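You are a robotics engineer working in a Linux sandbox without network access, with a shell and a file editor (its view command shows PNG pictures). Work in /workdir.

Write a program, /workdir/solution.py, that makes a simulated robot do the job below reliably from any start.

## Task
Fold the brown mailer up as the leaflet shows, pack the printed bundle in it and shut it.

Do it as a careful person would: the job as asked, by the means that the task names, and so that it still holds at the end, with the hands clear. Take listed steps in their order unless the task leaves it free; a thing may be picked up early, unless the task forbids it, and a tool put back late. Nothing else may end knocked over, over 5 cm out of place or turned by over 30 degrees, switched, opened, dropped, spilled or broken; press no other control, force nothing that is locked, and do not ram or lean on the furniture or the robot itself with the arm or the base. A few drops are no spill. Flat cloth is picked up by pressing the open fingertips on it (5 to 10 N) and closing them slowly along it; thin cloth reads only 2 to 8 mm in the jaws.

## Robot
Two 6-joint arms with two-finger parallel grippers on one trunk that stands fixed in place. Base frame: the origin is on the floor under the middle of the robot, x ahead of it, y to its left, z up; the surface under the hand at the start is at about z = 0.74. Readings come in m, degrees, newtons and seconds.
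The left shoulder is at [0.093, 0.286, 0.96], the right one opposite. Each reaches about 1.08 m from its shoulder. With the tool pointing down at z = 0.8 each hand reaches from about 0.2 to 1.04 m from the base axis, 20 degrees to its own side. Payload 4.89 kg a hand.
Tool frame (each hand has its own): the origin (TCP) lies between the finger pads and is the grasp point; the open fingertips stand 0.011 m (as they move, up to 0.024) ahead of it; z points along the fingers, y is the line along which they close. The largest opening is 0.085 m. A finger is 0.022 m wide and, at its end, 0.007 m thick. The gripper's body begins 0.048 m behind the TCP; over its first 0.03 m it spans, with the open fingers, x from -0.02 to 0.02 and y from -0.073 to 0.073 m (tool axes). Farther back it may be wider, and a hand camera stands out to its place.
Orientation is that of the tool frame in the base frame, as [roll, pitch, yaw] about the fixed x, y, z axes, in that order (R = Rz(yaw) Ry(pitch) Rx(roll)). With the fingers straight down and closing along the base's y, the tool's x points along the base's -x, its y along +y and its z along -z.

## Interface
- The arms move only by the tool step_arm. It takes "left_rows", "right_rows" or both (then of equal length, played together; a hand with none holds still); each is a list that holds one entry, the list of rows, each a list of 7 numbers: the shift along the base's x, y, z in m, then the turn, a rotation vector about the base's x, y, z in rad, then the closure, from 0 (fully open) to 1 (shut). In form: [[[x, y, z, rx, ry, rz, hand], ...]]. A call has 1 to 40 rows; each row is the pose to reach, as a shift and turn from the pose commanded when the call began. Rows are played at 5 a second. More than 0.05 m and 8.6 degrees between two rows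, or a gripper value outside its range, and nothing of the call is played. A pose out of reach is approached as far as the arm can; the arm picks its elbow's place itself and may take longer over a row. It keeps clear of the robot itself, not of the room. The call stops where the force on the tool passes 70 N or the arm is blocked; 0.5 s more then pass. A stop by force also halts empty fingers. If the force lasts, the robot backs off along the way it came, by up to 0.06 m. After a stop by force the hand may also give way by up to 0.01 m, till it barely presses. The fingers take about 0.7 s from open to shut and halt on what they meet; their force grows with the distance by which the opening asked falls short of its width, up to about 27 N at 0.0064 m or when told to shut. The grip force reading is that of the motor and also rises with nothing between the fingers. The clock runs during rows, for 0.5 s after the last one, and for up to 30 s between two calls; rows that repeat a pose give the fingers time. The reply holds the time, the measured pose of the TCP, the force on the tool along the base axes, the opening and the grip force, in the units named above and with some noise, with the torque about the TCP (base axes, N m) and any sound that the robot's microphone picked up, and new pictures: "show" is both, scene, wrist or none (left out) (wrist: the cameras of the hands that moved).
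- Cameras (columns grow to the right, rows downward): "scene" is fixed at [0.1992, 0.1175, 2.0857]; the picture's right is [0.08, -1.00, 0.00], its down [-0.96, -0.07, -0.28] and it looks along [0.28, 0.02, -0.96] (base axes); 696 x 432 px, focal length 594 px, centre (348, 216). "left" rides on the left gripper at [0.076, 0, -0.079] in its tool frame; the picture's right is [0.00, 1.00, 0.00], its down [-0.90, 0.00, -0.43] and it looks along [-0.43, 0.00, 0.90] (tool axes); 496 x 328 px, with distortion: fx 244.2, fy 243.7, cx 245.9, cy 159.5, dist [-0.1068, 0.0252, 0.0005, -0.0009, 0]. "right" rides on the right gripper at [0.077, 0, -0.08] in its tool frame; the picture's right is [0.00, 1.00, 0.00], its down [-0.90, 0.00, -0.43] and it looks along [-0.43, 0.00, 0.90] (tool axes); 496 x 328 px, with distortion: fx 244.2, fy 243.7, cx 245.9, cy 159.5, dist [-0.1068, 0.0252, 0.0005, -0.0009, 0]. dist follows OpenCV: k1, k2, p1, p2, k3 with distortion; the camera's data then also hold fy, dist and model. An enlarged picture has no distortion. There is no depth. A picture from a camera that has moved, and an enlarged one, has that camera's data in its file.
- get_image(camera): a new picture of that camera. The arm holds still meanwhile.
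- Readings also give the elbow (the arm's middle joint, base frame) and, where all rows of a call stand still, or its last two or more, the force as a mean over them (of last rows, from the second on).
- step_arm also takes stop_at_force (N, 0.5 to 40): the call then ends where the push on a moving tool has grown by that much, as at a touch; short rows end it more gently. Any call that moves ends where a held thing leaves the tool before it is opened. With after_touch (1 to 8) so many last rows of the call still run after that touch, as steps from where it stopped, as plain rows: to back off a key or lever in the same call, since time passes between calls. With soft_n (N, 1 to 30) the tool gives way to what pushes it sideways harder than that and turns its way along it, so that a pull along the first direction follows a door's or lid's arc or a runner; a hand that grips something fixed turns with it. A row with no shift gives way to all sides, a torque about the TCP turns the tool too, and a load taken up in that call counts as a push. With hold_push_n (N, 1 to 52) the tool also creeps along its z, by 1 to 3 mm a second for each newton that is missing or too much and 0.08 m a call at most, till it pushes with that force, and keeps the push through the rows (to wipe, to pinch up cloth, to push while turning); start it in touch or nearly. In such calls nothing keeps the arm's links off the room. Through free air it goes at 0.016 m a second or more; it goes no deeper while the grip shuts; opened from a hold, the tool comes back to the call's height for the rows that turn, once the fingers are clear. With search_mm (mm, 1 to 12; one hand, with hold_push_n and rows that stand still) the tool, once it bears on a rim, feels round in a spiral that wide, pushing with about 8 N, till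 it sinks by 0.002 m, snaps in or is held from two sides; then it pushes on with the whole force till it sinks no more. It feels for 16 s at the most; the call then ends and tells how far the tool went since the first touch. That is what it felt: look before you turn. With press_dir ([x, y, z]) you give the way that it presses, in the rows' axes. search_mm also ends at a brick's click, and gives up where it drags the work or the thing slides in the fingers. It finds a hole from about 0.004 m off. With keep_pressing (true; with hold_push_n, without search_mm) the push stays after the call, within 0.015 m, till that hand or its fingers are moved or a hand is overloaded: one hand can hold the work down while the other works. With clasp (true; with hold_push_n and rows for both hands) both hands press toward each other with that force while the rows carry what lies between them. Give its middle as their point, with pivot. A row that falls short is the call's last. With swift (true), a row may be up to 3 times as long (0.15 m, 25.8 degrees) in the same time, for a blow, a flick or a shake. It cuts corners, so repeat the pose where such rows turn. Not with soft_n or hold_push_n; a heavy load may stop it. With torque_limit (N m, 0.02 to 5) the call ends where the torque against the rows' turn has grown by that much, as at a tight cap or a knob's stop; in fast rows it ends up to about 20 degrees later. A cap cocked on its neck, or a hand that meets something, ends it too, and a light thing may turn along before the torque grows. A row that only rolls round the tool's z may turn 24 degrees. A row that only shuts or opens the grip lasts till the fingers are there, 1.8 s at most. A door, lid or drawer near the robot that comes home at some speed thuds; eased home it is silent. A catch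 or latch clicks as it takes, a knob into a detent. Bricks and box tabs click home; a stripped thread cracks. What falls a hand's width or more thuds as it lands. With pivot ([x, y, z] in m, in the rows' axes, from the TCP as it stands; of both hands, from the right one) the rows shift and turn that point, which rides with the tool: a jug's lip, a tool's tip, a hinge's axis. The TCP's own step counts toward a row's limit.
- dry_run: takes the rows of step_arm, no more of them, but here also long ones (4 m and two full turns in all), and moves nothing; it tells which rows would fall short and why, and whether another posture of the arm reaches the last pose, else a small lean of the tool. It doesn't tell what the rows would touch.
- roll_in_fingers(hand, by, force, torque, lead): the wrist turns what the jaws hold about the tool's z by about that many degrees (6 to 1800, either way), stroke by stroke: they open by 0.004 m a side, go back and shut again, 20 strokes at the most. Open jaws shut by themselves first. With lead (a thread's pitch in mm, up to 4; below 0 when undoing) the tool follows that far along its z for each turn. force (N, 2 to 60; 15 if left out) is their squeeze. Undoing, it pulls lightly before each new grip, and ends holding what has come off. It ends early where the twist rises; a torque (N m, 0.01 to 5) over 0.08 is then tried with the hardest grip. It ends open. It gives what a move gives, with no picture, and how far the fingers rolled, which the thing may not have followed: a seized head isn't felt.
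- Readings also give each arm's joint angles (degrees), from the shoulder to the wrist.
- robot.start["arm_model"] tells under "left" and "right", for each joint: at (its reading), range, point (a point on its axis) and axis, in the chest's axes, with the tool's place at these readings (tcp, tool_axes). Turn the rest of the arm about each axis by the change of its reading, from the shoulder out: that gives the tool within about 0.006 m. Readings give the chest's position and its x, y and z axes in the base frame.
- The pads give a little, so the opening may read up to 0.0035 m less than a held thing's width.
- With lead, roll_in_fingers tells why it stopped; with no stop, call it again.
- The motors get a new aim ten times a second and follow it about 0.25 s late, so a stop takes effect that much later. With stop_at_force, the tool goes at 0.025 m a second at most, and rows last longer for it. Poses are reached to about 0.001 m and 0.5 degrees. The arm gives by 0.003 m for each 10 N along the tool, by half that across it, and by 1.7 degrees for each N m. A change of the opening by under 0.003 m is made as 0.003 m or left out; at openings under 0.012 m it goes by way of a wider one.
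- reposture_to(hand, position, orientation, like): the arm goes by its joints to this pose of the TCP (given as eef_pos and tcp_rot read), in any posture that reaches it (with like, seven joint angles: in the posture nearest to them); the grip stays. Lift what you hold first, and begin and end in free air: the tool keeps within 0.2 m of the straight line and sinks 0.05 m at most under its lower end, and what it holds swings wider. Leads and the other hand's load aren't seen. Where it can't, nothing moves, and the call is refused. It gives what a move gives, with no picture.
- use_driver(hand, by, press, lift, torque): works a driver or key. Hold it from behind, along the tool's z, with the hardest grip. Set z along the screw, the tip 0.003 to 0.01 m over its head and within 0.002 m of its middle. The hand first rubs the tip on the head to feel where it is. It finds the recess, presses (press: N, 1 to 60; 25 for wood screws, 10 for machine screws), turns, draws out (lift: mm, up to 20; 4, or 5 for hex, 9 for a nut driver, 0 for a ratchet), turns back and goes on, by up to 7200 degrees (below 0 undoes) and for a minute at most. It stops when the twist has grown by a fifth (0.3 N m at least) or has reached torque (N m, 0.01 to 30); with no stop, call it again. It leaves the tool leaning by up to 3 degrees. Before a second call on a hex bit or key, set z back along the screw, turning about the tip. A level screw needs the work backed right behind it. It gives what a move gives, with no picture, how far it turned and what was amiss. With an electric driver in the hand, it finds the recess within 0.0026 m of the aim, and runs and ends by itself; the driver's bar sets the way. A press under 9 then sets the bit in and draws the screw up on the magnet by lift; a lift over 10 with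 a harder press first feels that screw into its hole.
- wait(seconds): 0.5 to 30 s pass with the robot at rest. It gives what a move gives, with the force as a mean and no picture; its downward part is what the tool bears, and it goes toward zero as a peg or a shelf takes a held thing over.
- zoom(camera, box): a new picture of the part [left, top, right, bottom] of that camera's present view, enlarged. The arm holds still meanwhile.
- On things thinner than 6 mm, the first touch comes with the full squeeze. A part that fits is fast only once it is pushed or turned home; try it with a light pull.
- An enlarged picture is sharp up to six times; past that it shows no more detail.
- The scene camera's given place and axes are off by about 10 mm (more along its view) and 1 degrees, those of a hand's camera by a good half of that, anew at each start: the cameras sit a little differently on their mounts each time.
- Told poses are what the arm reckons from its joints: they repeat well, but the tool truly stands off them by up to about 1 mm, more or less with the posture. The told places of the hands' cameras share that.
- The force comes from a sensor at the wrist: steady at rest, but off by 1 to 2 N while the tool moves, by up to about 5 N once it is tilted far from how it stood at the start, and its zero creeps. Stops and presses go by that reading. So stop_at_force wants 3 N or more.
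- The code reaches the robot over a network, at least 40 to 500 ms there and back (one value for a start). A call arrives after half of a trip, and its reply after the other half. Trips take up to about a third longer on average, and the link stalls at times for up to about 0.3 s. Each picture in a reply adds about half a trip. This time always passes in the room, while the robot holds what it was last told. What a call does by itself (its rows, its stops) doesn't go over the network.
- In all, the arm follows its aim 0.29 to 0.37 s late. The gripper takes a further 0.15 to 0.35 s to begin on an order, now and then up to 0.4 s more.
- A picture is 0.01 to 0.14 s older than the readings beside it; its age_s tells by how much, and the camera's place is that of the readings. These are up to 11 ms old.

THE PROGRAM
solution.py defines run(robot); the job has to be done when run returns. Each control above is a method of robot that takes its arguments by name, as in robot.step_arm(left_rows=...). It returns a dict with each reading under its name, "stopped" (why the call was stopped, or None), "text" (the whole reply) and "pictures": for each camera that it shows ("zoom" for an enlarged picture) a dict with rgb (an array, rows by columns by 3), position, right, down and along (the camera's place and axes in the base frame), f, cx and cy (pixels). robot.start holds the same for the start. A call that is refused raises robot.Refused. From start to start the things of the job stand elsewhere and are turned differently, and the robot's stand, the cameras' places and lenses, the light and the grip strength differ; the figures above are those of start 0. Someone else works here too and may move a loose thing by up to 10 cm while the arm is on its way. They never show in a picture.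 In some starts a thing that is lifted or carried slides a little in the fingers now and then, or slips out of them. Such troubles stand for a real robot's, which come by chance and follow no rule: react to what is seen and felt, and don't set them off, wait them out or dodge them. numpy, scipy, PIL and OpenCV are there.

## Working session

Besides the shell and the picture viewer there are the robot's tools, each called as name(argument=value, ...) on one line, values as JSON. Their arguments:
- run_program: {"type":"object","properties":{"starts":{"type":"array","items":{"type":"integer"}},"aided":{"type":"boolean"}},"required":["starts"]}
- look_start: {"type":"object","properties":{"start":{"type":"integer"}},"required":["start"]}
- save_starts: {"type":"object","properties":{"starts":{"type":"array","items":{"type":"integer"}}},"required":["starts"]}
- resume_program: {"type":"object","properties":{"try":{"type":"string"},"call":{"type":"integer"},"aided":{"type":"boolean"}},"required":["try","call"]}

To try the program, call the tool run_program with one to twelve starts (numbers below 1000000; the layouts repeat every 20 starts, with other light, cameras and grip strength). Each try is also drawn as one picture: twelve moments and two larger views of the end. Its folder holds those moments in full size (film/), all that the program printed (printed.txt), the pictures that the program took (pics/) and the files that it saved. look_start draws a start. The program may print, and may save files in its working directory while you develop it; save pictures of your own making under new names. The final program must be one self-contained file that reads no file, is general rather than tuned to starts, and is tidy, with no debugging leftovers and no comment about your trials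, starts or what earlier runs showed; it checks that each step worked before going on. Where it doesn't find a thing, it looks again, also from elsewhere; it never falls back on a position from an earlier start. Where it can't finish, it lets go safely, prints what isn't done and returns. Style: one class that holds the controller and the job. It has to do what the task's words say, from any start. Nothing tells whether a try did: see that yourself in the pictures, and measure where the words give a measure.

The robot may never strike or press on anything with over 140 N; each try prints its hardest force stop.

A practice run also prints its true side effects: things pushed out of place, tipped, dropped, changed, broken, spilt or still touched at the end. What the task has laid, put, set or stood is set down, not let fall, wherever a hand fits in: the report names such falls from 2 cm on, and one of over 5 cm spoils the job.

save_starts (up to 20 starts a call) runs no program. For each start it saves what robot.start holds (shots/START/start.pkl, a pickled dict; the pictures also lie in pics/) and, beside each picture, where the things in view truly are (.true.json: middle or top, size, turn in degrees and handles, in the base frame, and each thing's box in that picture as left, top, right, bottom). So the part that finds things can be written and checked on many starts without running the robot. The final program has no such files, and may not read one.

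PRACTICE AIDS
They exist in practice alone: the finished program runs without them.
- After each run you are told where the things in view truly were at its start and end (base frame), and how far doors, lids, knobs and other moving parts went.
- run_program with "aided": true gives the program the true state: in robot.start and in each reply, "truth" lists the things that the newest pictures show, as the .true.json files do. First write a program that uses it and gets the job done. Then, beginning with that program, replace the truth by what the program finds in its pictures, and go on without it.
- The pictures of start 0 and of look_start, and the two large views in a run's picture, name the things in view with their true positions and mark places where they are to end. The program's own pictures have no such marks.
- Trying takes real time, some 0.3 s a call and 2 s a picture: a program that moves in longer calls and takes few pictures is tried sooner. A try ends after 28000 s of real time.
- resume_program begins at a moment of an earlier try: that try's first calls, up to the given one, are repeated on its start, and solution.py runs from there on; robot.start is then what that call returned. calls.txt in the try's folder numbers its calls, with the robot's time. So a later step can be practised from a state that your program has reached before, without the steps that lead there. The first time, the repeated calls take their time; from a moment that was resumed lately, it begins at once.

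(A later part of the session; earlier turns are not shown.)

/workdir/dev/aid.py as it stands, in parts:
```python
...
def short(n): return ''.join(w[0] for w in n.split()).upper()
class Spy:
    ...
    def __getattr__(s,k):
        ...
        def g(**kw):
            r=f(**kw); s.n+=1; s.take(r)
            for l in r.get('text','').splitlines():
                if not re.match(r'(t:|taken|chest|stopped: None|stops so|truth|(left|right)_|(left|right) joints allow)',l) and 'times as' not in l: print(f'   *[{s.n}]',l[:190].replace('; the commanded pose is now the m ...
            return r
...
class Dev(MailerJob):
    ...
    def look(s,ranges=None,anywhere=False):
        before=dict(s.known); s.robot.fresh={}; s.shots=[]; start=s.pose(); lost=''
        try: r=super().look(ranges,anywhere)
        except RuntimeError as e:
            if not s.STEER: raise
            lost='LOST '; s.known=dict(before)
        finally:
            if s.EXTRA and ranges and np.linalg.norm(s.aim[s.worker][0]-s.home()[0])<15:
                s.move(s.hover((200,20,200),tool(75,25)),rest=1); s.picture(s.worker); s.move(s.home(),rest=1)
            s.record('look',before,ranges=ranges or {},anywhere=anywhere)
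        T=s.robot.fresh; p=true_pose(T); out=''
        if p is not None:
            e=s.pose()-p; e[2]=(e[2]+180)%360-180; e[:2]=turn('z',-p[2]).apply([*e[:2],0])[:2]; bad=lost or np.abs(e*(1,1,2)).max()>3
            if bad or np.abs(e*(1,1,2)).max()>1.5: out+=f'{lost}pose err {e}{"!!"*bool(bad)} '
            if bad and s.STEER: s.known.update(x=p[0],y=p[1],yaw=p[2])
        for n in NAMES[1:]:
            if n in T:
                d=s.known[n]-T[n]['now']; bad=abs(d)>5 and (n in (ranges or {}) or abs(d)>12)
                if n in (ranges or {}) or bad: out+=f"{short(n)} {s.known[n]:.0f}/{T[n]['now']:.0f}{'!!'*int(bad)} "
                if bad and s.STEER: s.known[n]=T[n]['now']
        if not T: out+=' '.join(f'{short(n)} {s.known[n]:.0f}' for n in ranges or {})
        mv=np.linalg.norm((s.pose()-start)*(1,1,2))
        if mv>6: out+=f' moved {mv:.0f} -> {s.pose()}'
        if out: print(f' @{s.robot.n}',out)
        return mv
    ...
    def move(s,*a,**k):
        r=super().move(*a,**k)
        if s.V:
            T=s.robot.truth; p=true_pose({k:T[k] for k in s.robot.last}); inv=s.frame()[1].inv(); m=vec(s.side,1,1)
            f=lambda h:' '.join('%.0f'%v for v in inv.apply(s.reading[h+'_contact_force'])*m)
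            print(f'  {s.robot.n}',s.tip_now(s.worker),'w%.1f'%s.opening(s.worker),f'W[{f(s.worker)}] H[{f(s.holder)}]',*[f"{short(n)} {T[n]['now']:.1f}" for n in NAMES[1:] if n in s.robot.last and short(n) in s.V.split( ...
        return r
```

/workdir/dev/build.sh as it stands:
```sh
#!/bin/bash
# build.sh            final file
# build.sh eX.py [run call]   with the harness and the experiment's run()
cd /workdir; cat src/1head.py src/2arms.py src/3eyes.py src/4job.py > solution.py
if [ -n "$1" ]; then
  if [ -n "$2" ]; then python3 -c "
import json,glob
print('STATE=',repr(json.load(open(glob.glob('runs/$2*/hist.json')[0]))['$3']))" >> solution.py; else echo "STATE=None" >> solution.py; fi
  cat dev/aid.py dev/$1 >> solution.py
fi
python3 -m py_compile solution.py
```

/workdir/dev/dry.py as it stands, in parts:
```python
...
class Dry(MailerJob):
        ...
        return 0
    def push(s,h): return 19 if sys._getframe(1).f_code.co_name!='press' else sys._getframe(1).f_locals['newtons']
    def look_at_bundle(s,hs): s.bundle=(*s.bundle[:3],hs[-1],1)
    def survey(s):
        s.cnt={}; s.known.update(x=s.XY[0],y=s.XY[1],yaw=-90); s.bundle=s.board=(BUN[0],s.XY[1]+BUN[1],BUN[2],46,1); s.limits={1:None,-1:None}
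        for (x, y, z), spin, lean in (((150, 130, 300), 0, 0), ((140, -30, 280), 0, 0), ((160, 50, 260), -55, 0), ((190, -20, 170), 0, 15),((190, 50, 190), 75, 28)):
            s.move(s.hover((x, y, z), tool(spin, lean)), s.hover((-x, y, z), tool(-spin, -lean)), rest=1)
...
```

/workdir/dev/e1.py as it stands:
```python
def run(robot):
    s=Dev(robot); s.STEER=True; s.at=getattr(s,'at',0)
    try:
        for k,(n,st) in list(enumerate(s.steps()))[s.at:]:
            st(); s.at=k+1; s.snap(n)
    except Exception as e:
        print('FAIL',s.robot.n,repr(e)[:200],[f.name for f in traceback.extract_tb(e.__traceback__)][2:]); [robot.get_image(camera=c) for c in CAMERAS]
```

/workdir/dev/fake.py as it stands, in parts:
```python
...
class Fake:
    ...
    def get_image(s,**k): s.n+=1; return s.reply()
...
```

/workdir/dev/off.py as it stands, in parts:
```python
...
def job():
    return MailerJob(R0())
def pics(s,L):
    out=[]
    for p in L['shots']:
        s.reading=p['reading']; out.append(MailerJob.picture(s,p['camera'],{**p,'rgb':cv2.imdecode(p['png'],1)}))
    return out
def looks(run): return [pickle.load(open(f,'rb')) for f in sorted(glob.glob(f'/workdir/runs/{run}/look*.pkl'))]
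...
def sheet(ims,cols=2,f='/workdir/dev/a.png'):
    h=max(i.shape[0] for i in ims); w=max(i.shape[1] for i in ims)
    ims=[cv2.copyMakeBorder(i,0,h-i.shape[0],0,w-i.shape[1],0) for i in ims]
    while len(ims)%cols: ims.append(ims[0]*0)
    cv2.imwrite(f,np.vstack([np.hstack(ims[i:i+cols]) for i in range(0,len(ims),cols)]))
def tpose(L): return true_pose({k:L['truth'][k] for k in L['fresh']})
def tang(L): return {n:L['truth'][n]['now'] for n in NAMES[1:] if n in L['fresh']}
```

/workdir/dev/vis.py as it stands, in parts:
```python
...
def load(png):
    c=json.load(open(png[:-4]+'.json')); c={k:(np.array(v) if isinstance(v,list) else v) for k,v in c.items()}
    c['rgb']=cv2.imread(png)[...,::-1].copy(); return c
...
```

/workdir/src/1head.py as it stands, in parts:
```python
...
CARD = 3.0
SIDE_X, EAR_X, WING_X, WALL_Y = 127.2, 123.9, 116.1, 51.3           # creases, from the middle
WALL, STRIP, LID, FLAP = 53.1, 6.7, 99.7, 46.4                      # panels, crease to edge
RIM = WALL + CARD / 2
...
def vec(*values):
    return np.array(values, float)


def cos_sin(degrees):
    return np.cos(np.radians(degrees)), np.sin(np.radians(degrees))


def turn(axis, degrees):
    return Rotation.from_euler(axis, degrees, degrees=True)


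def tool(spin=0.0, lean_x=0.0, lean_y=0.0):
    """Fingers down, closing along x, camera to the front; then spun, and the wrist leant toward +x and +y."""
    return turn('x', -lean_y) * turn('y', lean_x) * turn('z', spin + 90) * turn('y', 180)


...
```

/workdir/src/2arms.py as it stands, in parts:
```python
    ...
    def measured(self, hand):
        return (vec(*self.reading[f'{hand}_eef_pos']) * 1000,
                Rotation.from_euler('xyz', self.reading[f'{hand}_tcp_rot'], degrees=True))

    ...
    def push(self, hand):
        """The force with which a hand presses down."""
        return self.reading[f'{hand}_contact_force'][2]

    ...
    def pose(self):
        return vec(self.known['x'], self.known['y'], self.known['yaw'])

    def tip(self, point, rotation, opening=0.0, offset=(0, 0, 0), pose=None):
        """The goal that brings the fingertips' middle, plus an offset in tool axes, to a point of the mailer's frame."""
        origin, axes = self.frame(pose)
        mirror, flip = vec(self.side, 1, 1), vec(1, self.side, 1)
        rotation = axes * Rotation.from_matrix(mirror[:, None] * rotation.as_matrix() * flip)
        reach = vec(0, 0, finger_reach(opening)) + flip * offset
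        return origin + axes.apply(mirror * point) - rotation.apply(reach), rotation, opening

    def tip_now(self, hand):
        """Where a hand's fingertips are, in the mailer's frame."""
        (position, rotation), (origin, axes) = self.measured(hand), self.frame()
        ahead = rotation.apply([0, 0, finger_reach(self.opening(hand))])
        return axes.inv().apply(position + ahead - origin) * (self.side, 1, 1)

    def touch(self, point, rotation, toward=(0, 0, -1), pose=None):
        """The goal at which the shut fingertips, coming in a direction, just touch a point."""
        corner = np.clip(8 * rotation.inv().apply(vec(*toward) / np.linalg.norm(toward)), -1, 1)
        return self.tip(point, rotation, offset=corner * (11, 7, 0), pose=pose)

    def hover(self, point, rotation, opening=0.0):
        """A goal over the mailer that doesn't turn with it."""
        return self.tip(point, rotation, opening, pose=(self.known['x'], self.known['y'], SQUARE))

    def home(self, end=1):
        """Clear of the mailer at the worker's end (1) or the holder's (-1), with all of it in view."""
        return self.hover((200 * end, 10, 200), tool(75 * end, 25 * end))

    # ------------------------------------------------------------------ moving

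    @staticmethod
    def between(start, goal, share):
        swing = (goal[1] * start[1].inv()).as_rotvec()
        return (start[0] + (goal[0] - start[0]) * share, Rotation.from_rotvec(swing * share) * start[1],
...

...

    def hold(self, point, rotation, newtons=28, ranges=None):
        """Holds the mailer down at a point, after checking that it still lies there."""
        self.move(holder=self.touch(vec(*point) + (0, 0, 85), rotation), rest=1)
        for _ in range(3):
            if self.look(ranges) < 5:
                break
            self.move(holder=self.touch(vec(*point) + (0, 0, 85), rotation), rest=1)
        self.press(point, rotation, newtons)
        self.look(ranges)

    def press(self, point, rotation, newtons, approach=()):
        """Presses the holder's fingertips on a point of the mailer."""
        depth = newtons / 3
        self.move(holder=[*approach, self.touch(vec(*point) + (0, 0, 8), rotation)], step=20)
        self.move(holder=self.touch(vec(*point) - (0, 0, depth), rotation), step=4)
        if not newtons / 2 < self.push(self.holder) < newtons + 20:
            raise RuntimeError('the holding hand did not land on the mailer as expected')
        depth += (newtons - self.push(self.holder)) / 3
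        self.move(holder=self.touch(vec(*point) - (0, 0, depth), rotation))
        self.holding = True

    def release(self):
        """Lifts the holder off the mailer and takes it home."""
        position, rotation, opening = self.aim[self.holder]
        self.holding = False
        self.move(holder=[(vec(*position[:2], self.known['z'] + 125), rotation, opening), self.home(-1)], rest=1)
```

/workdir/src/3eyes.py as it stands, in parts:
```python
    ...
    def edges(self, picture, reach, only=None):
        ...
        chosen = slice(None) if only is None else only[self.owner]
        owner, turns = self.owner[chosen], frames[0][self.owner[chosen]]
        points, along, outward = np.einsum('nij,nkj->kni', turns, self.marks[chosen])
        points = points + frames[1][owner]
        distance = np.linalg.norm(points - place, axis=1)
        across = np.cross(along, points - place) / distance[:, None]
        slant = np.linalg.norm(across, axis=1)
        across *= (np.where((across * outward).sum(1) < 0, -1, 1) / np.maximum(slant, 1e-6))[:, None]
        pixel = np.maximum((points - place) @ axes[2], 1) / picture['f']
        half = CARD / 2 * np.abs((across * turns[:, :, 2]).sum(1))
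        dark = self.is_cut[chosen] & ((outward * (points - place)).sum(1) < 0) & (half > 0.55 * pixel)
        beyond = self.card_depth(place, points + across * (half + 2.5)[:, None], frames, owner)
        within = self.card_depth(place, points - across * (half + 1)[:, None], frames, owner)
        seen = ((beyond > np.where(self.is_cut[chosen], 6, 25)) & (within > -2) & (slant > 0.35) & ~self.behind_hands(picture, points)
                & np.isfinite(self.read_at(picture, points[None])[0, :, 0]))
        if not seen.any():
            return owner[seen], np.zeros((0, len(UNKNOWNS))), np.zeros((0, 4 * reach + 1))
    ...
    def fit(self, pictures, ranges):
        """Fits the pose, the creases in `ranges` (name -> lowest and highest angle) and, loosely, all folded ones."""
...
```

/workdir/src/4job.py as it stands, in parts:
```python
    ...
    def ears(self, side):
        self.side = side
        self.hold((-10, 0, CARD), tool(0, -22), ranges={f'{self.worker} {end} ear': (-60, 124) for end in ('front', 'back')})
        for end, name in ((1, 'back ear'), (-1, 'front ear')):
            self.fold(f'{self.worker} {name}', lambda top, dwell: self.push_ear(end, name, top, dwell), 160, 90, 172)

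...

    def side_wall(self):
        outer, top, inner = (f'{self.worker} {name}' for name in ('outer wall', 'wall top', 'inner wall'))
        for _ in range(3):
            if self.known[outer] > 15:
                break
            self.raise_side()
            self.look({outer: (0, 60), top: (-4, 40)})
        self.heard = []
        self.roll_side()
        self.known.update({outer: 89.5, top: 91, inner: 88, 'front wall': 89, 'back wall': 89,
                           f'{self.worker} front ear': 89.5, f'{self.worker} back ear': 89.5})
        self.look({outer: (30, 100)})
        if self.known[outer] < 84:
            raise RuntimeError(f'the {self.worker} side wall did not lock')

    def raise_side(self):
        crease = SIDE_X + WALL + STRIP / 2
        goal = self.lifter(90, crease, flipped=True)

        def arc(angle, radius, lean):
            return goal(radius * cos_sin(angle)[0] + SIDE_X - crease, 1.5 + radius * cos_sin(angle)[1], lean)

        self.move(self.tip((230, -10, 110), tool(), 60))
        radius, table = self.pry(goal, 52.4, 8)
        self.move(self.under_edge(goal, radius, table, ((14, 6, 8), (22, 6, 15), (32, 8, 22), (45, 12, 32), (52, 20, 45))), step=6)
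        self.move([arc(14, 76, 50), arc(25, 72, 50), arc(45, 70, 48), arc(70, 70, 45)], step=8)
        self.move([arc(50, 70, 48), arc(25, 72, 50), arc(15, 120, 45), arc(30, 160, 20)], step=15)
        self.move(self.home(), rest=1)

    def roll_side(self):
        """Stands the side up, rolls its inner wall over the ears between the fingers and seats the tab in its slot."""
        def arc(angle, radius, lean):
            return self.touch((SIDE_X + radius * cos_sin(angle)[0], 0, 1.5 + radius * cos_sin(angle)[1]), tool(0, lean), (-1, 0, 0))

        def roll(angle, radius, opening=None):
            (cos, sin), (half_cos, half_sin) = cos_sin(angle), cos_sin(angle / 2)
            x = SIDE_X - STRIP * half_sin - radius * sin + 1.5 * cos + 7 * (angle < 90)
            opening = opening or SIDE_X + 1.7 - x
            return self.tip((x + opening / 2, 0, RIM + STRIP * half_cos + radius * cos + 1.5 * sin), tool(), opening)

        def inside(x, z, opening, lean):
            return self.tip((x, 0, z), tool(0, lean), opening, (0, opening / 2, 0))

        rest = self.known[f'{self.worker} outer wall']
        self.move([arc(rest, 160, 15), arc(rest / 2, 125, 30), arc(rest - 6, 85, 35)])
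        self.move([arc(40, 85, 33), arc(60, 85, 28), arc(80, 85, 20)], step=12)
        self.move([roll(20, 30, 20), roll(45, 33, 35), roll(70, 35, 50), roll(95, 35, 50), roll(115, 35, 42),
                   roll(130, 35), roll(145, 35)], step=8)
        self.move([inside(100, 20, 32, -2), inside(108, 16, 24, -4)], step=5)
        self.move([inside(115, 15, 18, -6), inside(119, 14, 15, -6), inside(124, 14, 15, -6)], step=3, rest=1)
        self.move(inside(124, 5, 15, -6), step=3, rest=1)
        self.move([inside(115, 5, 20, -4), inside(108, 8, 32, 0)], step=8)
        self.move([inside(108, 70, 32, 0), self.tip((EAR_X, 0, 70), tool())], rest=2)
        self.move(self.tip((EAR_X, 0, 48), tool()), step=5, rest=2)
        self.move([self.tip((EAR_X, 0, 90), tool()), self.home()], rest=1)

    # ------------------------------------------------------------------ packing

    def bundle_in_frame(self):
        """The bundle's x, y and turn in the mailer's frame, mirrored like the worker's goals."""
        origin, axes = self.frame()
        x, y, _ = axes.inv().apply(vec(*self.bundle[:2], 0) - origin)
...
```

```bash
cd /workdir && cat > dev/e2.py <<'E'
def run(robot):
    s=Dev(robot); s.STEER=True; self=s; s.V='ROW RWT RIW'
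    astride=lambda z,w,x=124.3: s.tip((x,0,z),tool(),w)
    s.move(astride(18,17,122),step=4,rest=2)
    for down in (0,6):
        s.move(astride(18,0),rest=3)
        if down: s.move(astride(18-down,0),step=3,rest=1)
        s.move(astride(18-down,26),rest=3)
        s.move([astride(70,26),astride(70,0)],rest=2)
        s.move(astride(52,0),step=5,rest=1);s.move(astride(46,0),step=3,rest=1)
        s.move([astride(70,0),astride(70,26),astride(18,26)],step=15)
        if any('click' in h for h in s.heard): break
E
dev/build.sh e2.py 051_start12 231; cat > dev/t.py <<'E'
from off import *
ims=[]
for run,n in (('050_start12',202),('050_start12',205)):
    L=[l for l in looks(run) if l['n']==n][0]; s=job(); P=pics(s,L)
    ims+=[cv2.resize(P[1]['rgb'][60:260,130:400,::-1],None,fx=2,fy=2,interpolation=cv2.INTER_CUBIC)]
sheet(ims,2)
E
cd dev; python3 t.py
```

```text
(no output)
```

resume_program(try="051_start12", call=231, aided=true)

```text
start 12: the program ran to its end; ended at 506 s after 8 calls; force stops 0; side effects: pk box is still touched; pk box lid is still touched; picture: runs/052_start12/film.png
truly, at the start (base frame, m): brown mailer middle [0.365, 0.148, 0.741], turned -118.0 degrees; printed bundle middle [0.488, -0.154, 0.766], turned 165.0 degrees; brown mailer inside top [0.368, 0.147, 0.743], turned -118.0 degrees; bundle board middle [0.488, -0.154, 0.743], turned 75.0 degrees; brown mailer right lid wing middle [0.438, -0.044, 0.741], turned to 0.0 degrees (shut 90.0, open 0.0); brown mailer tuck flap middle [0.565, 0.041, 0.741], turned to -0.0 degrees (shut 90.0, open 0.0); brown mailer lid middle [0.501, 0.076, 0.741], turned to -0.0 degrees (shut 90.0, open 0.0); mailer leaflet middle [0.736, 0.259, 0.873], turned -77.0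 degrees; brown mailer right back ear middle [0.363, -0.017, 0.741], turned to 0.0 degrees (shut 90.0, open 0.0); brown mailer back wall middle [0.434, 0.112, 0.741], turned to -0.0 degrees (shut 90.0, open 0.0); brown mailer left inner wall middle [0.465, 0.336, 0.741], turned to 0.0 degrees (shut 90.0, open 0.0); brown mailer left wall top middle [0.452, 0.311, 0.741], turned to 0.0 degrees (shut 90.0, open 0.0); brown mailer left back ear middle [0.501, 0.241, 0.741], turned to 0.0 degrees (shut 90.0, open 0.0); brown mailer left outer wall middle [0.438, 0.284, 0.741], turned to -0.0 degrees (shut 90.0, open 0.0); brown mailer left lid wing middle [0.566, 0.194, 0.741], turned to 0.0 degrees (shut 90.0, open 0.0); brown mailer right outer wall middle [0.292, 0.013, 0.741], turned to -0.0 degrees (shut 90.0, open 0.0)
truly, at the end (base frame, m): brown mailer middle [0.454, 0.21, 0.741], turned -88.0 degrees; printed bundle middle [0.488, -0.154, 0.766], turned 165.0 degrees; brown mailer inside top [0.458, 0.21, 0.743], turned -88.0 degrees; brown mailer right wall top middle [0.458, 0.086, 0.794], turned to 94.6 degrees (shut 90.0, open 0.0); brown mailer right inner wall middle [0.458, 0.089, 0.768], turned to 84.6 degrees (shut 90.0, open 0.0); brown mailer right outer wall middle [0.458, 0.082, 0.768], turned to 89.5 degrees (shut 90.0, open 0.0); brown mailer right front ear middle [0.429, 0.085, 0.767], turned to 89.4 degrees (shut 90.0, open 0.0); brown mailer right back ear middle [0.488, 0.087, 0.767], turned to 89.4 degrees (shut 90.0, open 0.0); brown mailer front wall middle [0.402, 0.208, 0.768], turned to 89.3 degrees (shut 90.0, open 0.0); brown mailer back wall middle [0.506, 0.212, 0.768], turned to 89.2 degrees (shut 90.0, open 0.0); brown mailer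 right lid wing middle [0.511, 0.077, 0.845], turned to 1.2 degrees (shut 90.0, open 0.0); brown mailer lid middle [0.507, 0.212, 0.844], turned to 0.3 degrees (shut 90.0, open 0.0); brown mailer left inner wall middle [0.45, 0.33, 0.768], turned to 84.4 degrees (shut 90.0, open 0.0); brown mailer tuck flap middle [0.507, 0.212, 0.917], turned to 1.0 degrees (shut 90.0, open 0.0); bundle board middle [0.488, -0.154, 0.743], turned 75.0 degrees; mailer leaflet middle [0.736, 0.259, 0.873], turned -77.0 degrees
truly, parts that move: brown mailer right lid wing turns from 90 (shut) to 0 (open) degrees: 0 at the start, 0 to 1.3 on the way, 1.2 at the end; brown mailer tuck flap turns from 90 (shut) to 0 (open) degrees: -0 at the start, -0 to 1 on the way, 1 at the end; brown mailer lid turns from 90 (shut) to 0 (open) degrees: -0 at the start, -0 to 0.3 on the way, 0.3 at the end; brown mailer right back ear turns from 90 (shut) to 0 (open) degrees: 0 at the start, 0 to 95 on the way, 89.4 at the end; brown mailer back wall turns from 90 (shut) to 0 (open) degrees: -0 at the start, -0 to 89.2 on the way, 89.2 at the end; brown mailer left inner wall turns from 90 (shut) to 0 (open) degrees: 0 at the start, 0 to 84.4 on the way, 84.4 at the end; brown mailer left wall top turns from 90 (shut) to 0 (open) degrees: 0 at the start, 0 to 94.8 on the way, 94.8 at the end; brown mailer left back ear turns from 90 (shut) to 0 (open) degrees: 0 at the start, 0 to 0 on the way, 0 at the end
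   *[232] stopped in row 3 (right hand): the held thing left the tool
  233 [121.9  -0.7  18.6] w17.6 W[-0 0 -0] H[-7 -3 30] ROW 89.8 RWT 69.6 RIW 108.7 [ 0.7  1.7 -0. ]
  234 [125.2  -0.1  17.6] w9.2 W[2 2 -0] H[-6 -3 30] ROW 90.1 RWT 69.9 RIW 110.2 [ 0.7  1.7 -0. ]
  235 [124.6  -0.1  18.2] w26.0 W[0 0 -0] H[-6 -3 30] ROW 89.7 RWT 74.5 RIW 104.5 [ 0.7  1.7 -0. ]
  236 [124.8  -0.6  70. ] w0.0 W[-0 0 -0] H[-6 -3 30] ROW 89.7 RWT 75.3 RIW 103.7 [ 0.7  1.7 -0. ]
   *[237] heard: click
  237 [124.    0.   55.8] w0.0 W[0 -1 9] H[-6 -2 30] ROW 89.7 RWT 84.9 RIW 94.3 [ 0.7  1.7 -0. ]
  238 [123.2   0.2  54.7] w0.0 W[0 -2 20] H[-6 -2 30] ROW 89.8 RWT 94.6 RIW 84.7 [ 1.   1.7 -0. ]
  239 [124.6  -1.1  17.9] w26.0 W[-0 -0 0] H[-5 -3 31] ROW 89.5 RWT 94.6 RIW 84.6 [ 1.   1.7 -0. ]
```

View /workdir/dev/a.png

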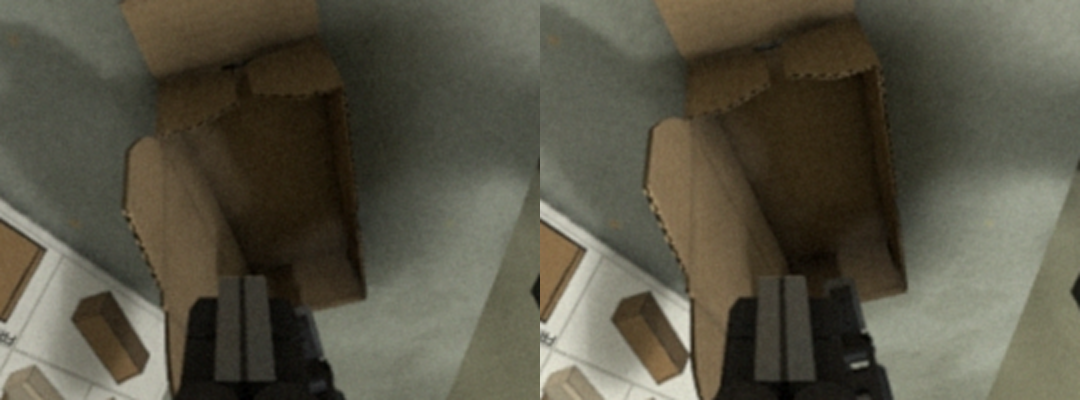

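```bash
cd /workdir; cat > dev/e2.py <<'E'
def run(robot):
    s=Dev(robot); s.STEER=True; self=s; s.side=1; s.look(); s.V='BW L TF LLW'
    a=s.aim['left']; b=s.touch((-10,0,88),tool(0,-22))
    for k in (.3,.5,.6,.7,.8,.9,1):
        s.move(holder=s.between(a,b,k),rest=1); print('    ',s.tip_now('left'),s.measured('left')[0]-s.aim['left'][0],s.reading['left_ft_torque'],s.reading['left_joint angles'])
    robot.get_image(camera='scene')
E
dev/build.sh e2.py 049_start12 199
```

```text
(no output)
```

resume_program(try="049_start12", call=199, aided=true)

```text
start 12: the program ran to its end; ended at 447 s after 10 calls; force stops 0; side effects: pk box flap is still touched; picture: runs/053_start12/film.png
truly, at the start (base frame, m): brown mailer middle [0.365, 0.148, 0.741], turned -118.0 degrees; printed bundle middle [0.488, -0.154, 0.766], turned 165.0 degrees; brown mailer inside top [0.368, 0.147, 0.743], turned -118.0 degrees; bundle board middle [0.488, -0.154, 0.743], turned 75.0 degrees; brown mailer right lid wing middle [0.438, -0.044, 0.741], turned to 0.0 degrees (shut 90.0, open 0.0); brown mailer tuck flap middle [0.565, 0.041, 0.741], turned to -0.0 degrees (shut 90.0, open 0.0); brown mailer lid middle [0.501, 0.076, 0.741], turned to -0.0 degrees (shut 90.0, open 0.0); mailer leaflet middle [0.736, 0.259, 0.873], turned -77.0 degrees; brown mailer right back ear middle [0.363, -0.017, 0.741], turned to 0.0 degrees (shut 90.0, open 0.0); brown mailer back wall middle [0.434, 0.112, 0.741], turned to -0.0 degrees (shut 90.0, open 0.0); brown mailer left inner wall middle [0.465, 0.336, 0.741], turned to 0.0 degrees (shut 90.0, open 0.0); brown mailer left wall top middle [0.452, 0.311, 0.741], turned to 0.0 degrees (shut 90.0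, open 0.0); brown mailer left back ear middle [0.501, 0.241, 0.741], turned to 0.0 degrees (shut 90.0, open 0.0); brown mailer left outer wall middle [0.438, 0.284, 0.741], turned to -0.0 degrees (shut 90.0, open 0.0); brown mailer left lid wing middle [0.566, 0.194, 0.741], turned to 0.0 degrees (shut 90.0, open 0.0); brown mailer right outer wall middle [0.292, 0.013, 0.741], turned to -0.0 degrees (shut 90.0, open 0.0)
truly, at the end (base frame, m): brown mailer middle [0.453, 0.223, 0.742], turned -88.0 degrees; printed bundle middle [0.488, -0.154, 0.766], turned 165.0 degrees; brown mailer inside top [0.457, 0.223, 0.743], turned -88.0 degrees; brown mailer lid middle [0.507, 0.224, 0.844], turned to 0.4 degrees (shut 90.0, open 0.0); brown mailer tuck flap middle [0.508, 0.224, 0.917], turned to 1.2 degrees (shut 90.0, open 0.0); brown mailer front wall middle [0.4, 0.221, 0.768], turned to 88.3 degrees (shut 90.0, open 0.0); brown mailer back wall middle [0.505, 0.224, 0.768], turned to 88.6 degrees (shut 90.0, open 0.0); brown mailer left wall top middle [0.449, 0.347, 0.795], turned to 94.8 degrees (shut 90.0, open 0.0); brown mailer left lid wing middle [0.503, 0.359, 0.845], turned to -0.1 degrees (shut 90.0, open 0.0); brown mailer left inner wall middle [0.449, 0.343, 0.769], turned to 84.4 degrees (shut 90.0, open 0.0); brown mailer left outer wall middle [0.449, 0.35, 0.768], turned to 89.5 degrees (shut 90.0, open 0.0); brown mailer left front ear middle [0.419, 0.346, 0.768], turned to 89.4 degrees (shut 90.0, open 0.0); brown mailer right lid wing middle [0.51, 0.089, 0.845], turned to 1.3 degrees (shut 90.0, open 0.0); brown mailer right back ear middle [0.486, 0.102, 0.767], turned to 95.0 degrees (shut 90.0, open 0.0); brown mailer right front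 ear middle [0.426, 0.099, 0.768], turned to 92.2 degrees (shut 90.0, open 0.0); brown mailer right outer wall middle [0.457, 0.069, 0.742], turned to 0.1 degrees (shut 90.0, open 0.0)
truly, parts that move: brown mailer right lid wing turns from 90 (shut) to 0 (open) degrees: 0 at the start, 0 to 1.3 on the way, 1.3 at the end; brown mailer tuck flap turns from 90 (shut) to 0 (open) degrees: -0 at the start, -0 to 1.4 on the way, 1.2 at the end; brown mailer lid turns from 90 (shut) to 0 (open) degrees: -0 at the start, -0 to 0.4 on the way, 0.4 at the end; brown mailer right back ear turns from 90 (shut) to 0 (open) degrees: 0 at the start, 0 to 95 on the way, 95 at the end; brown mailer back wall turns from 90 (shut) to 0 (open) degrees: -0 at the start, -0 to 88.6 on the way, 88.6 at the end; brown mailer left inner wall turns from 90 (shut) to 0 (open) degrees: 0 at the start, 0 to 84.4 on the way, 84.4 at the end; brown mailer left wall top turns from 90 (shut) to 0 (open) degrees: 0 at the start, 0 to 94.8 on the way, 94.8 at the end; brown mailer left back ear turns from 90 (shut) to 0 (open) degrees: 0 at the start, 0 to 89.4 on the way, 89.4 at the end
  202 [198.7   7.5 198.7] w0.0 W[-1 1 0] H[-2 1 0] BW 88.3 L 0.3 TF 1.4 LLW -0.1 [0.4 0.6 0.2]
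     [-138.6    8.9  167.1] [ 0.2  0.1 -0.1] [-0.22, 0.08, -0.08] [-28.4, -6.6, 0.0, 129.5, 111.5, 68.7, -83.0]
  203 [198.6   7.5 198.7] w0.0 W[-1 1 -0] H[-2 1 0] BW 88.3 L 0.3 TF 1.4 LLW -0.1 [0.4 0.4 0.2]
     [-100.3    6.6  145.1] [ 0.3  0.4 -0.2] [-0.26, 0.1, -0.07] [-23.0, -5.1, 0.0, 132.7, 118.7, 68.1, -61.7]
  204 [198.5   7.4 198.6] w0.0 W[-1 1 -0] H[-2 1 0] BW 88.3 L 0.3 TF 1.4 LLW -0.1 [0.4 0.4 0.2]
     [-80.9   5.2 134.3] [ 0.1  0.3 -0. ] [-0.25, 0.08, -0.06] [-20.1, -4.0, 0.0, 134.0, 122.4, 68.0, -51.1]
  205 [198.5   7.4 198.6] w0.0 W[-1 1 -0] H[-2 0 0] BW 88.3 L 0.3 TF 1.4 LLW -0.1 [0.4 0.4 0.2]
     [-61.8   4.2 123.3] [ 0.4  0.5 -0.1] [-0.31, 0.01, -0.04] [-17.1, -2.4, 0.0, 135.0, 126.2, 68.0, -40.2]
  206 [198.5   7.5 198.7] w0.0 W[-1 1 0] H[-2 0 0] BW 88.3 L 0.3 TF 1.4 LLW -0.1 [0.4 0.4 0.2]
     [-42.4   2.8 112.6] [0.3 0.4 0.1] [-0.32, 0.06, -0.06] [-14.0, -0.7, 0.0, 135.8, 129.8, 68.0, -29.5]
  207 [198.7   7.3 198.7] w0.0 W[-1 1 0] H[-4 1 7] BW 88.5 L 0.3 TF 1.4 LLW -0.1 [4.2 0.3 0.5]
     [-23.5   2.5 103.7] [1.  0.7 2.1] [-0.15, -0.25, 0.0] [-11.0, 1.0, 0.0, 136.6, 134.1, 68.1, -18.6]
  208 [198.7   7.6 198.6] w0.0 W[0 1 -0] H[-2 1 0] BW 88.6 L 0.4 TF 1.2 LLW -0.1 [12.6  0.2  0.9]
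     [-3.3 -0.1 91.1] [-0.1 -0.2  0.4] [-0.29, 0.07, -0.05] [-7.8, 3.5, 0.0, 136.8, 137.4, 68.2, -7.6]
```

```bash
cd /workdir; python3 - <<'E'
p='src/4job.py'; t=open(p).read()
a=t.index("    def side_wall(self):"); b=t.index("    def raise_side(self):")
t=t[:a]+'''    def side_wall(self):
        outer, top, inner = (f'{self.worker} {name}' for name in ('outer wall', 'wall top', 'inner wall'))
        for _ in range(3):
            if self.known[outer] > 15:
                break
            self.raise_side()
            self.move(self.front_view(), rest=1)
            self.look({outer: (0, 60), top: (-4, 40)})
        self.heard = []
        self.roll_side()
        for _ in range(4):
            self.seat_tab()
            if 'click' in self.heard:
                break
        self.known.update({outer: 89.5, top: 94, inner: 85, 'front wall': 88.5, 'back wall': 88.5,
                           f'{self.worker} front ear': 89.5, f'{self.worker} back ear': 89.5})
        self.move(self.front_view(), rest=1)
        self.look({outer: (30, 100)})
        if self.known[outer] < 84 or 'click' not in self.heard:
            raise RuntimeError(f'the {self.worker} side wall did not lock')

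'''+t[b:]
t=t.replace("""arc(15, 120, 45), arc(30, 160, 20)], step=15)
        self.move(self.home(), rest=1)
""","""arc(15, 120, 45), arc(30, 160, 20)], step=15)
""")
a=t.index("    def roll_side(self):"); b=t.index("    # ------------------------------------------------------------------ packing")
t=t[:a]+'''    def roll_side(self):
        """Stands the side up and rolls its inner wall over the ears, between the fingers."""
        def arc(angle, radius, lean):
            cos, sin = cos_sin(angle)
            return self.touch((SIDE_X + radius * cos, -12, 1.5 + radius * sin), tool(0, lean), (-1, 0, 0))

        def roll(angle, radius, opening=None):
            (cos, sin), (half_cos, half_sin) = cos_sin(angle), cos_sin(angle / 2)
            x = SIDE_X - STRIP * half_sin - radius * sin + 1.5 * cos + 7 * (angle < 90)
            opening = opening or SIDE_X + 1.7 - x
            return self.tip((x + opening / 2, -12, RIM + STRIP * half_cos + radius * cos + 1.5 * sin), tool(), opening)

        rest = self.known[f'{self.worker} outer wall']
        self.move([arc(rest, 160, 15), arc(rest / 2, 125, 30), arc(rest - 6, 85, 35)])
        self.move([arc(40, 85, 33), arc(60, 85, 28), arc(80, 85, 20)], step=12)
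        self.move([roll(20, 30, 20), roll(45, 33, 35), roll(70, 35, 50), roll(95, 35, 50), roll(115, 35, 42),
                   roll(130, 35), roll(145, 35)], step=8)
        self.move([self.tip((116, -12, 20), tool(0, -2), 32), self.tip((120, -12, 17), tool(0, -4), 24)], step=5)

    def seat_tab(self):
        """Squeezes the side wall, so that its tab finds the slot as it springs back, and presses it home from above."""
        def astride(height, opening):
            return self.tip((EAR_X, -12, height), tool(), opening)

        self.move(astride(18, 22), step=10)
        self.move([astride(18, 17), astride(18, 0)], rest=3)
        self.move(astride(18, 26), rest=3)
        self.move([astride(72, 26), astride(72, 0)], rest=2)
        self.move(astride(46, 0), step=4, rest=1)
        self.move([astride(72, 0), astride(72, 26)], rest=1)

'''+t[b:]
t=t.replace("self.hold((-10, 0, CARD), tool(0, -22)","self.hold((-10, -4, CARD), tool(0, -22, -10)")
t=t.replace("        self.move(self.tip((230, -10, 110), tool(), 60))","        self.move(self.tip((240, -10, 130), tool(), 60))")
open(p,'w').write(t)
p='src/2arms.py'; t=open(p).read()
t=t.replace("""    # ------------------------------------------------------------------ moving
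""","""    def front_view(self):
        return self.hover((190, -30, 170), tool(0, 15))

    # ------------------------------------------------------------------ moving
""")
t=t.replace("raise RuntimeError('the holding hand did not land on the mailer as expected')","raise RuntimeError(f'the holding hand pressed with {self.push(self.holder):.0f} N, not {newtons}')")
open(p,'w').write(t)
E
cat > dev/ev.py <<'E'
"ev.py [-v] run...: refit the logged looks offline"
from off import *
import multiprocessing as mp
V='-v' in sys.argv
def one(a):
    run,f=a; L=pickle.load(open(f,'rb'))
    if L['tag']!='look' or L['anywhere']: return
    s=job(); P=pics(s,L)[:2]; T=tang(L); p=tpose(L); s.side=L['side']; s.holding=L['holding']
    if p is None: return
    s.known=dict(L['before'])
    if np.abs((s.pose()-p)*(1,1,2)).max()>12: return
    a=s.fit(P,L['ranges']); e=s.pose()-p; e[:2]=turn('z',-p[2]).apply([*e[:2],0])[:2]
    return run,L['n'],e,{n:(s.known[n]-T[n],T[n]) for n in L['ranges'] if n in T},a,L['holding']
if __name__=='__main__':
    R=[r for r in mp.Pool(2).map(one,[(os.path.basename(d),f) for run in sys.argv[1:] if run!='-v' for d in sorted(glob.glob(f'/workdir/runs/{run}*')) for f in sorted(glob.glob(d+'/look*.pkl'))]) if r]
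    E=np.array([r[2] for r in R]); A=np.array([r[4] for r in R]); D=np.array([v[0] for r in R for v in r[3].values()])
    for run,n,e,d,a,h in R:
        if V or np.abs(e*(1,1,2)).max()>2.2 or a<.62 or any(abs(v[0])>3.5 for v in d.values()): print(run,n,'H' if h else ' ',e,*[f'{short(k)} {v[1]:.0f}{v[0]:+.0f}' for k,v in d.items()],'a%.2f'%a)
    print(len(R),'rms',*np.round(np.sqrt((E**2).mean(0)),2),'angles %.2f'%np.sqrt((np.minimum(D**2,100)).mean()),'agree %.2f min %.2f'%(A.mean(),A.min()))
E
cd dev; time python3 ev.py 049 050; sed -i "s|pixel = np.maximum((points - place) @ axes\[2\], 1) / picture\['f'\]|pixel = np.hypot((points - place) @ axes[2] / picture['f'], 0.5)|" ../src/3eyes.py; python3 ev.py 049 050
```

```text
049_start12 153 H [-0.6 -1.  -0. ] LBE 86+6 a0.89
049_start12 161 H [-0.7 -1.3 -0.1] LFE 92+4 a0.87
049_start12 198 H [-0.4 -1.2 -0. ] LOW 90-9 a0.90
049_start12 224 H [-1.1 -1.7  0. ] ROW 33+20 a0.80
050_start12 227 H [-0.8 -1.7  0. ] ROW 33+21 a0.80
46 rms 0.78 1.11 0.23 angles 3.13 agree 0.89 min 0.76
049_start0 120 H [-1.6  0.1  0.1] RBE 86-4 a0.93
049_start12 120 H [-0.2 -1.8  0.2] RBE 86-4 a0.91
049_start12 153 H [-0.6 -0.9 -0.1] LBE 86+4 a0.92
049_start12 198 H [-0.2 -1.  -0.1] LOW 90-10 a0.89
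049_start12 224 H [-1.2 -1.6  0.2] ROW 33+21 a0.83
050_start12 227 H [-0.8 -1.6  0.2] ROW 33+21 a0.83
46 rms 0.83 1.07 0.24 angles 3.17 agree 0.90 min 0.77
real	0m13.856s
user	0m22.649s
sys	0m0.471s
```

```bash
cd /workdir && python3 - <<'E'
p='dev/aid.py'; t=open(p).read()
t=t.replace("if bad or np.abs(e*(1,1,2)).max()>1.5:","if bad or np.abs(e*(1,1,2)).max()>2.2:")
t=t.replace("bad=abs(d)>5 and (n in (ranges or {}) or abs(d)>12)","bad=abs(d)>5 and (n in (ranges or {}) or abs(d)>20)")
t=t.replace("if not re.match(r'(t:|","if 'left the tool' not in l and not re.match(r'(t:|")
open(p,'w').write(t)
E
dev/build.sh e1.py; cd dev; CL=.02 python3 dry.py 450,230
```

```text
multiprocessing.pool.RemoteTraceback: 
"""
Traceback (most recent call last):
  File "/workdir/dev/dry.py", line 25, in one
    k=len(f.log); st(); out.append((n,f.log[k:]))
                  ~~^^
  File "sol", line 1039, in <lambda>
  File "sol", line 829, in side_wall
RuntimeError: the left side wall did not lock
"""

The above exception was the direct cause of the following exception:

Traceback (most recent call last):
  File "/workdir/dev/dry.py", line 30, in <module>
    for xy,(out,n,t) in zip(XY,mp.Pool(2).map(one,XY)):
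                               ~~~~~~~~~~~~~~^^^^^^^^
RuntimeError: the left side wall did not lock
```

run_program(starts=[0,19], aided=true)

```text
start 0: the program ran to its end; ended at 306 s after 137 calls; force stops 0; side effects: pk box is still touched; picture: runs/054_start0/film.png
truly, at the start (base frame, m): brown mailer middle [0.491, 0.186, 0.741], turned -111.0 degrees; printed bundle middle [0.544, -0.158, 0.766], turned 76.0 degrees; brown mailer inside top [0.495, 0.185, 0.743], turned -111.0 degrees; bundle board middle [0.544, -0.158, 0.743], turned -14.0 degrees; brown mailer right lid wing middle [0.586, 0.004, 0.741], turned to 0.0 degrees (shut 90.0, open 0.0); brown mailer right back ear middle [0.509, 0.022, 0.741], turned to 0.0 degrees (shut 90.0, open 0.0); brown mailer right inner wall middle [0.413, -0.012, 0.741], turned to 0.0 degrees (shut 90.0, open 0.0); brown mailer right wall top middle [0.424, 0.015, 0.741], turned to 0.0 degrees (shut 90.0, open 0.0); brown mailer right outer wall middle [0.435, 0.043, 0.741], turned to -0.0 degrees (shut 90.0, open 0.0); brown mailer left front ear middle [0.473, 0.35, 0.741], turned to -0.0 degrees (shut 90.0, open 0.0); brown mailer left wall top middle [0.558, 0.357, 0.741], turned to 0.0 degrees (shut 90.0, open 0.0); brown mailer left inner wall middle [0.569, 0.384, 0.741], turned to 0.0 degrees (shut 90.0, open 0.0); brown mailer left outer wall middle [0.547, 0.33, 0.741], turned to -0.0 degrees (shut 90.0, open 0.0); brown mailer left back ear middle [0.616, 0.294, 0.741], turned to 0.0 degrees (shut 90.0, open 0.0); brown mailer lid middle [0.635, 0.13, 0.741], turned to -0.0 degrees (shut 90.0, open 0.0); brown mailer right front ear middle [0.366, 0.078, 0.741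], turned to -0.0 degrees (shut 90.0, open 0.0)
truly, at the end (base frame, m): brown mailer middle [0.473, 0.285, 0.741], turned -88.0 degrees; printed bundle middle [0.544, -0.158, 0.766], turned 76.0 degrees; brown mailer inside top [0.477, 0.285, 0.743], turned -88.0 degrees; brown mailer back wall middle [0.528, 0.287, 0.768], turned to 84.1 degrees (shut 90.0, open 0.0); brown mailer front wall middle [0.418, 0.283, 0.768], turned to 82.0 degrees (shut 90.0, open 0.0); brown mailer lid middle [0.535, 0.287, 0.844], turned to 0.6 degrees (shut 90.0, open 0.0); brown mailer right back ear middle [0.509, 0.161, 0.769], turned to 87.9 degrees (shut 90.0, open 0.0); brown mailer right front ear middle [0.444, 0.161, 0.769], turned to 91.1 degrees (shut 90.0, open 0.0); brown mailer right outer wall middle [0.478, 0.131, 0.742], turned to 0.0 degrees (shut 90.0, open 0.0); brown mailer left lid wing middle [0.531, 0.422, 0.845], turned to 0.3 degrees (shut 90.0, open 0.0); brown mailer right lid wing middle [0.539, 0.152, 0.845], turned to 1.3 degrees (shut 90.0, open 0.0); brown mailer tuck flap middle [0.541, 0.287, 0.917], turned to 1.3 degrees (shut 90.0, open 0.0); brown mailer left back ear middle [0.529, 0.432, 0.766], turned to -14.8 degrees (shut 90.0, open 0.0); brown mailer left outer wall middle [0.469, 0.439, 0.742], turned to 0.0 degrees (shut 90.0, open 0.0); brown mailer left front ear middle [0.409, 0.429, 0.766], turned to -12.9 degrees (shut 90.0, open 0.0); brown mailer right wall top middle [0.479, 0.101, 0.742], turned to 0.3 degrees (shut 90.0, open 0.0)
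truly, parts that move: brown mailer right lid wing turns from 90 (shut) to 0 (open) degrees: 0 at the start, 0 to 2.6 on the way, 1.3 at the end; brown mailer right back ear turns from 90 (shut) to 0 (open) degrees: 0 at the start, -30.6 to 147.5 on the way, 87.9 at the end; brown mailer right inner wall turns from 90 (shut) to 0 (open) degrees: 0 at the start, 0 to 0 on the way, -0 at the end; brown mailer right wall top turns from 90 (shut) to 0 (open) degrees: 0 at the start, 0 to 0.3 on the way, 0.3 at the end; brown mailer right outer wall turns from 90 (shut) to 0 (open) degrees: -0 at the start, -0 to 3.2 on the way, 0 at the end; brown mailer left front ear turns from 90 (shut) to 0 (open) degrees: -0 at the start, -27.9 to -0 on the way, -12.9 at the end; brown mailer left wall top turns from 90 (shut) to 0 (open) degrees: 0 at the start, 0 to 0.1 on the way, 0.1 at the end; brown mailer left inner wall turns from 90 (shut) to 0 (open) degrees: 0 at the start, 0 to 0 on the way, -0 at the end
survey err [ 0.8  0.6 -0.2] z 740.0 [  2.9  -5.1 -15.6  -0.2   0.4   0.2] [-2.1 -0.6 -2.7  0.1 -0.3 -0.2]
== survey @15 t=19
 @25  moved 9 -> [473.1 224.8 -93.2]
== room @25 t=39
 FW to 156+10s
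 @48 FW 88/87 
== front @49 t=94
 @69 BW 20/20 
 @75 BW 19/20 
 BW to 152+15s
 @83 BW 88/89 
== back @84 t=194
 @94  moved 6 -> [474.  278.3 -90.4]
== room @104 t=225
 @107 RFE -13/-13 RBE -16/-15 
 @112 RFE -14/-13 RBE -15/-15 
 RBE to 160+10s
 @120 RBE 89/88 
 RFE to 160+10s
 @128 RFE 93/91 
== right ears @129 t=296
 @132 LFE -14/-13 LBE -17/-15 
FAIL 134 RuntimeError('the holding hand pressed with 14 N, not 28') ['ears', 'hold', 'press']

start 19: the program ran to its end; ended at 296 s after 147 calls; force stops 0; side effects: pk box is still touched; picture: runs/054_start19/film.png
truly, at the start (base frame, m): brown mailer middle [0.337, 0.202, 0.741], turned -106.0 degrees; printed bundle middle [0.485, -0.169, 0.766], turned 44.0 degrees; brown mailer inside top [0.341, 0.201, 0.743], turned -106.0 degrees; brown mailer left lid wing middle [0.524, 0.288, 0.741], turned to 0.0 degrees (shut 90.0, open 0.0); bundle board middle [0.485, -0.169, 0.743], turned -46.0 degrees; brown mailer left back ear middle [0.452, 0.32, 0.741], turned to 0.0 degrees (shut 90.0, open 0.0); brown mailer right lid wing middle [0.448, 0.028, 0.741], turned to 0.0 degrees (shut 90.0, open 0.0); brown mailer left inner wall middle [0.397, 0.406, 0.741], turned to 0.0 degrees (shut 90.0, open 0.0); brown mailer left wall top middle [0.389, 0.378, 0.741], turned to 0.0 degrees (shut 90.0, open 0.0); brown mailer left outer wall middle [0.381, 0.35, 0.741], turned to -0.0 degrees (shut 90.0, open 0.0); mailer leaflet middle [0.758, 0.137, 0.873], turned -88.0 degrees; brown mailer tuck flap middle [0.555, 0.138, 0.741], turned to -0.0 degrees (shut 90.0, open 0.0); brown mailer right back ear middle [0.369, 0.04, 0.741], turned to 0.0 degrees (shut 90.0, open 0.0); brown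 mailer lid middle [0.485, 0.158, 0.741], turned to -0.0 degrees (shut 90.0, open 0.0); brown mailer left front ear middle [0.305, 0.364, 0.741], turned to -0.0 degrees (shut 90.0, open 0.0); brown mailer back wall middle [0.412, 0.18, 0.741], turned to -0.0 degrees (shut 90.0, open 0.0)
truly, at the end (base frame, m): brown mailer middle [0.471, 0.263, 0.741], turned -86.0 degrees; printed bundle middle [0.485, -0.169, 0.766], turned 44.0 degrees; brown mailer inside top [0.475, 0.263, 0.743], turned -86.0 degrees; brown mailer back wall middle [0.525, 0.266, 0.768], turned to 84.6 degrees (shut 90.0, open 0.0); brown mailer front wall middle [0.415, 0.259, 0.767], turned to 79.5 degrees (shut 90.0, open 0.0); brown mailer lid middle [0.532, 0.267, 0.844], turned to 0.6 degrees (shut 90.0, open 0.0); brown mailer right front ear middle [0.445, 0.14, 0.77], turned to 97.5 degrees (shut 90.0, open 0.0); brown mailer right back ear middle [0.511, 0.14, 0.769], turned to 87.1 degrees (shut 90.0, open 0.0); brown mailer left lid wing middle [0.523, 0.402, 0.845], turned to 0.2 degrees (shut 90.0, open 0.0); brown mailer right outer wall middle [0.482, 0.109, 0.742], turned to 0.1 degrees (shut 90.0, open 0.0); brown mailer right lid wing middle [0.541, 0.132, 0.845], turned to 1.0 degrees (shut 90.0, open 0.0); brown mailer tuck flap middle [0.537, 0.267, 0.917], turned to 1.3 degrees (shut 90.0, open 0.0); brown mailer left back ear middle [0.521, 0.412, 0.766], turned to -15.7 degrees (shut 90.0, open 0.0); brown mailer left outer wall middle [0.461, 0.416, 0.742], turned to 0.1 degrees (shut 90.0, open 0.0); brown mailer left front ear middle [0.401, 0.404, 0.765], turned to -10.2 degrees (shut 90.0, open 0.0); brown mailer left wall top middle [0.459, 0.446, 0.742], turned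 to 0.1 degrees (shut 90.0, open 0.0)
truly, parts that move: brown mailer left lid wing turns from 90 (shut) to 0 (open) degrees: 0 at the start, 0 to 0.2 on the way, 0.2 at the end; brown mailer left back ear turns from 90 (shut) to 0 (open) degrees: 0 at the start, -32.3 to 0.1 on the way, -15.7 at the end; brown mailer right lid wing turns from 90 (shut) to 0 (open) degrees: 0 at the start, 0 to 11.3 on the way, 1 at the end; brown mailer left inner wall turns from 90 (shut) to 0 (open) degrees: 0 at the start, 0 to 0 on the way, -0 at the end; brown mailer left wall top turns from 90 (shut) to 0 (open) degrees: 0 at the start, 0 to 0.1 on the way, 0.1 at the end; brown mailer left outer wall turns from 90 (shut) to 0 (open) degrees: -0 at the start, -0 to 3.6 on the way, 0.1 at the end; brown mailer tuck flap turns from 90 (shut) to 0 (open) degrees: -0 at the start, -0 to 1.3 on the way, 1.3 at the end; brown mailer right back ear turns from 90 (shut) to 0 (open) degrees: 0 at the start, -32.3 to 146.3 on the way, 87.1 at the end
survey err [ 0.3  0.8 -0.4] z 740.0 [ 1.8 -3.9 -3.5 -0.2 -0.8  0.3] [-2.3  4.   3.4 -0.4 -0.5 -0.3]
== survey @15 t=16
 @25  moved 15 -> [379.2 197.1 -94.4]
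== room @35 t=50
 FW to 156+10s
 @58 FW 87/86 
== front @59 t=98
 @79 BW 19/19 
 @85 BW 18/19 
 BW to 152+15s
 @93 BW 88/89 
== back @94 t=191
 @104  moved 8 -> [462.  254.8 -90.4]
== room @114 t=221
 @117 RFE -10/-10 RBE -16/-16 
 @122 RFE -10/-10 RBE -17/-16 
 RBE to 160+10s
 @130 RBE 87/87 
 RFE to 160+10s
 @138 RFE 99/98 
== right ears @139 t=288
 @142 LFE -10/-10 LBE -18/-16 
FAIL 144 RuntimeError('the holding hand pressed with 14 N, not 28') ['ears', 'hold', 'press']
```

```bash
cd /workdir && python3 - <<'E'
p='src/2arms.py'; t=open(p).read()
a=t.index("        depth = newtons / 3\n"); b=t.index("    def release(self")
t=t[:a]+'''        self.move(holder=[*approach, self.touch(vec(*point) + (0, 0, 8), rotation)], step=20)
        depth, free = 0, self.push(self.holder)
        for _ in range(4):
            depth += (newtons - self.push(self.holder) + free) / 3
            self.move(holder=self.touch(vec(*point) - (0, 0, depth), rotation), step=4)
            if free > 8 or self.push(self.holder) < free + 4:
                raise RuntimeError('the holding hand did not land on the mailer as expected')
            if abs(self.push(self.holder) - free - newtons) < 4:
                break
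        self.holding = True

'''+t[b:]
t=t.replace("def hold(self, point, rotation, newtons=28,","def hold(self, point, rotation, newtons=33,")
open(p,'w').write(t)
p='dev/dry.py'; t=open(p).read()
t=t.replace("""    def push(s,h): return 19 if sys._getframe(1).f_code.co_name!='press' else sys._getframe(1).f_locals['newtons']
""","""    def push(s,h):
        f=sys._getframe(1)
        return 19 if f.f_code.co_name!='press' else 3*f.f_locals.get('depth',0)
    def seat_tab(s): super().seat_tab(); s.heard.append('click')
""")
open(p,'w').write(t)
E
dev/build.sh e1.py 054_start0 129; cd dev; CL=.02 python3 dry.py 450,230
```

```text
== (450, 230) 198 541
   front push_front_wall:arms 14;
   right ears push_ear:arms 19;
   left ears push_ear:arms 19;
```

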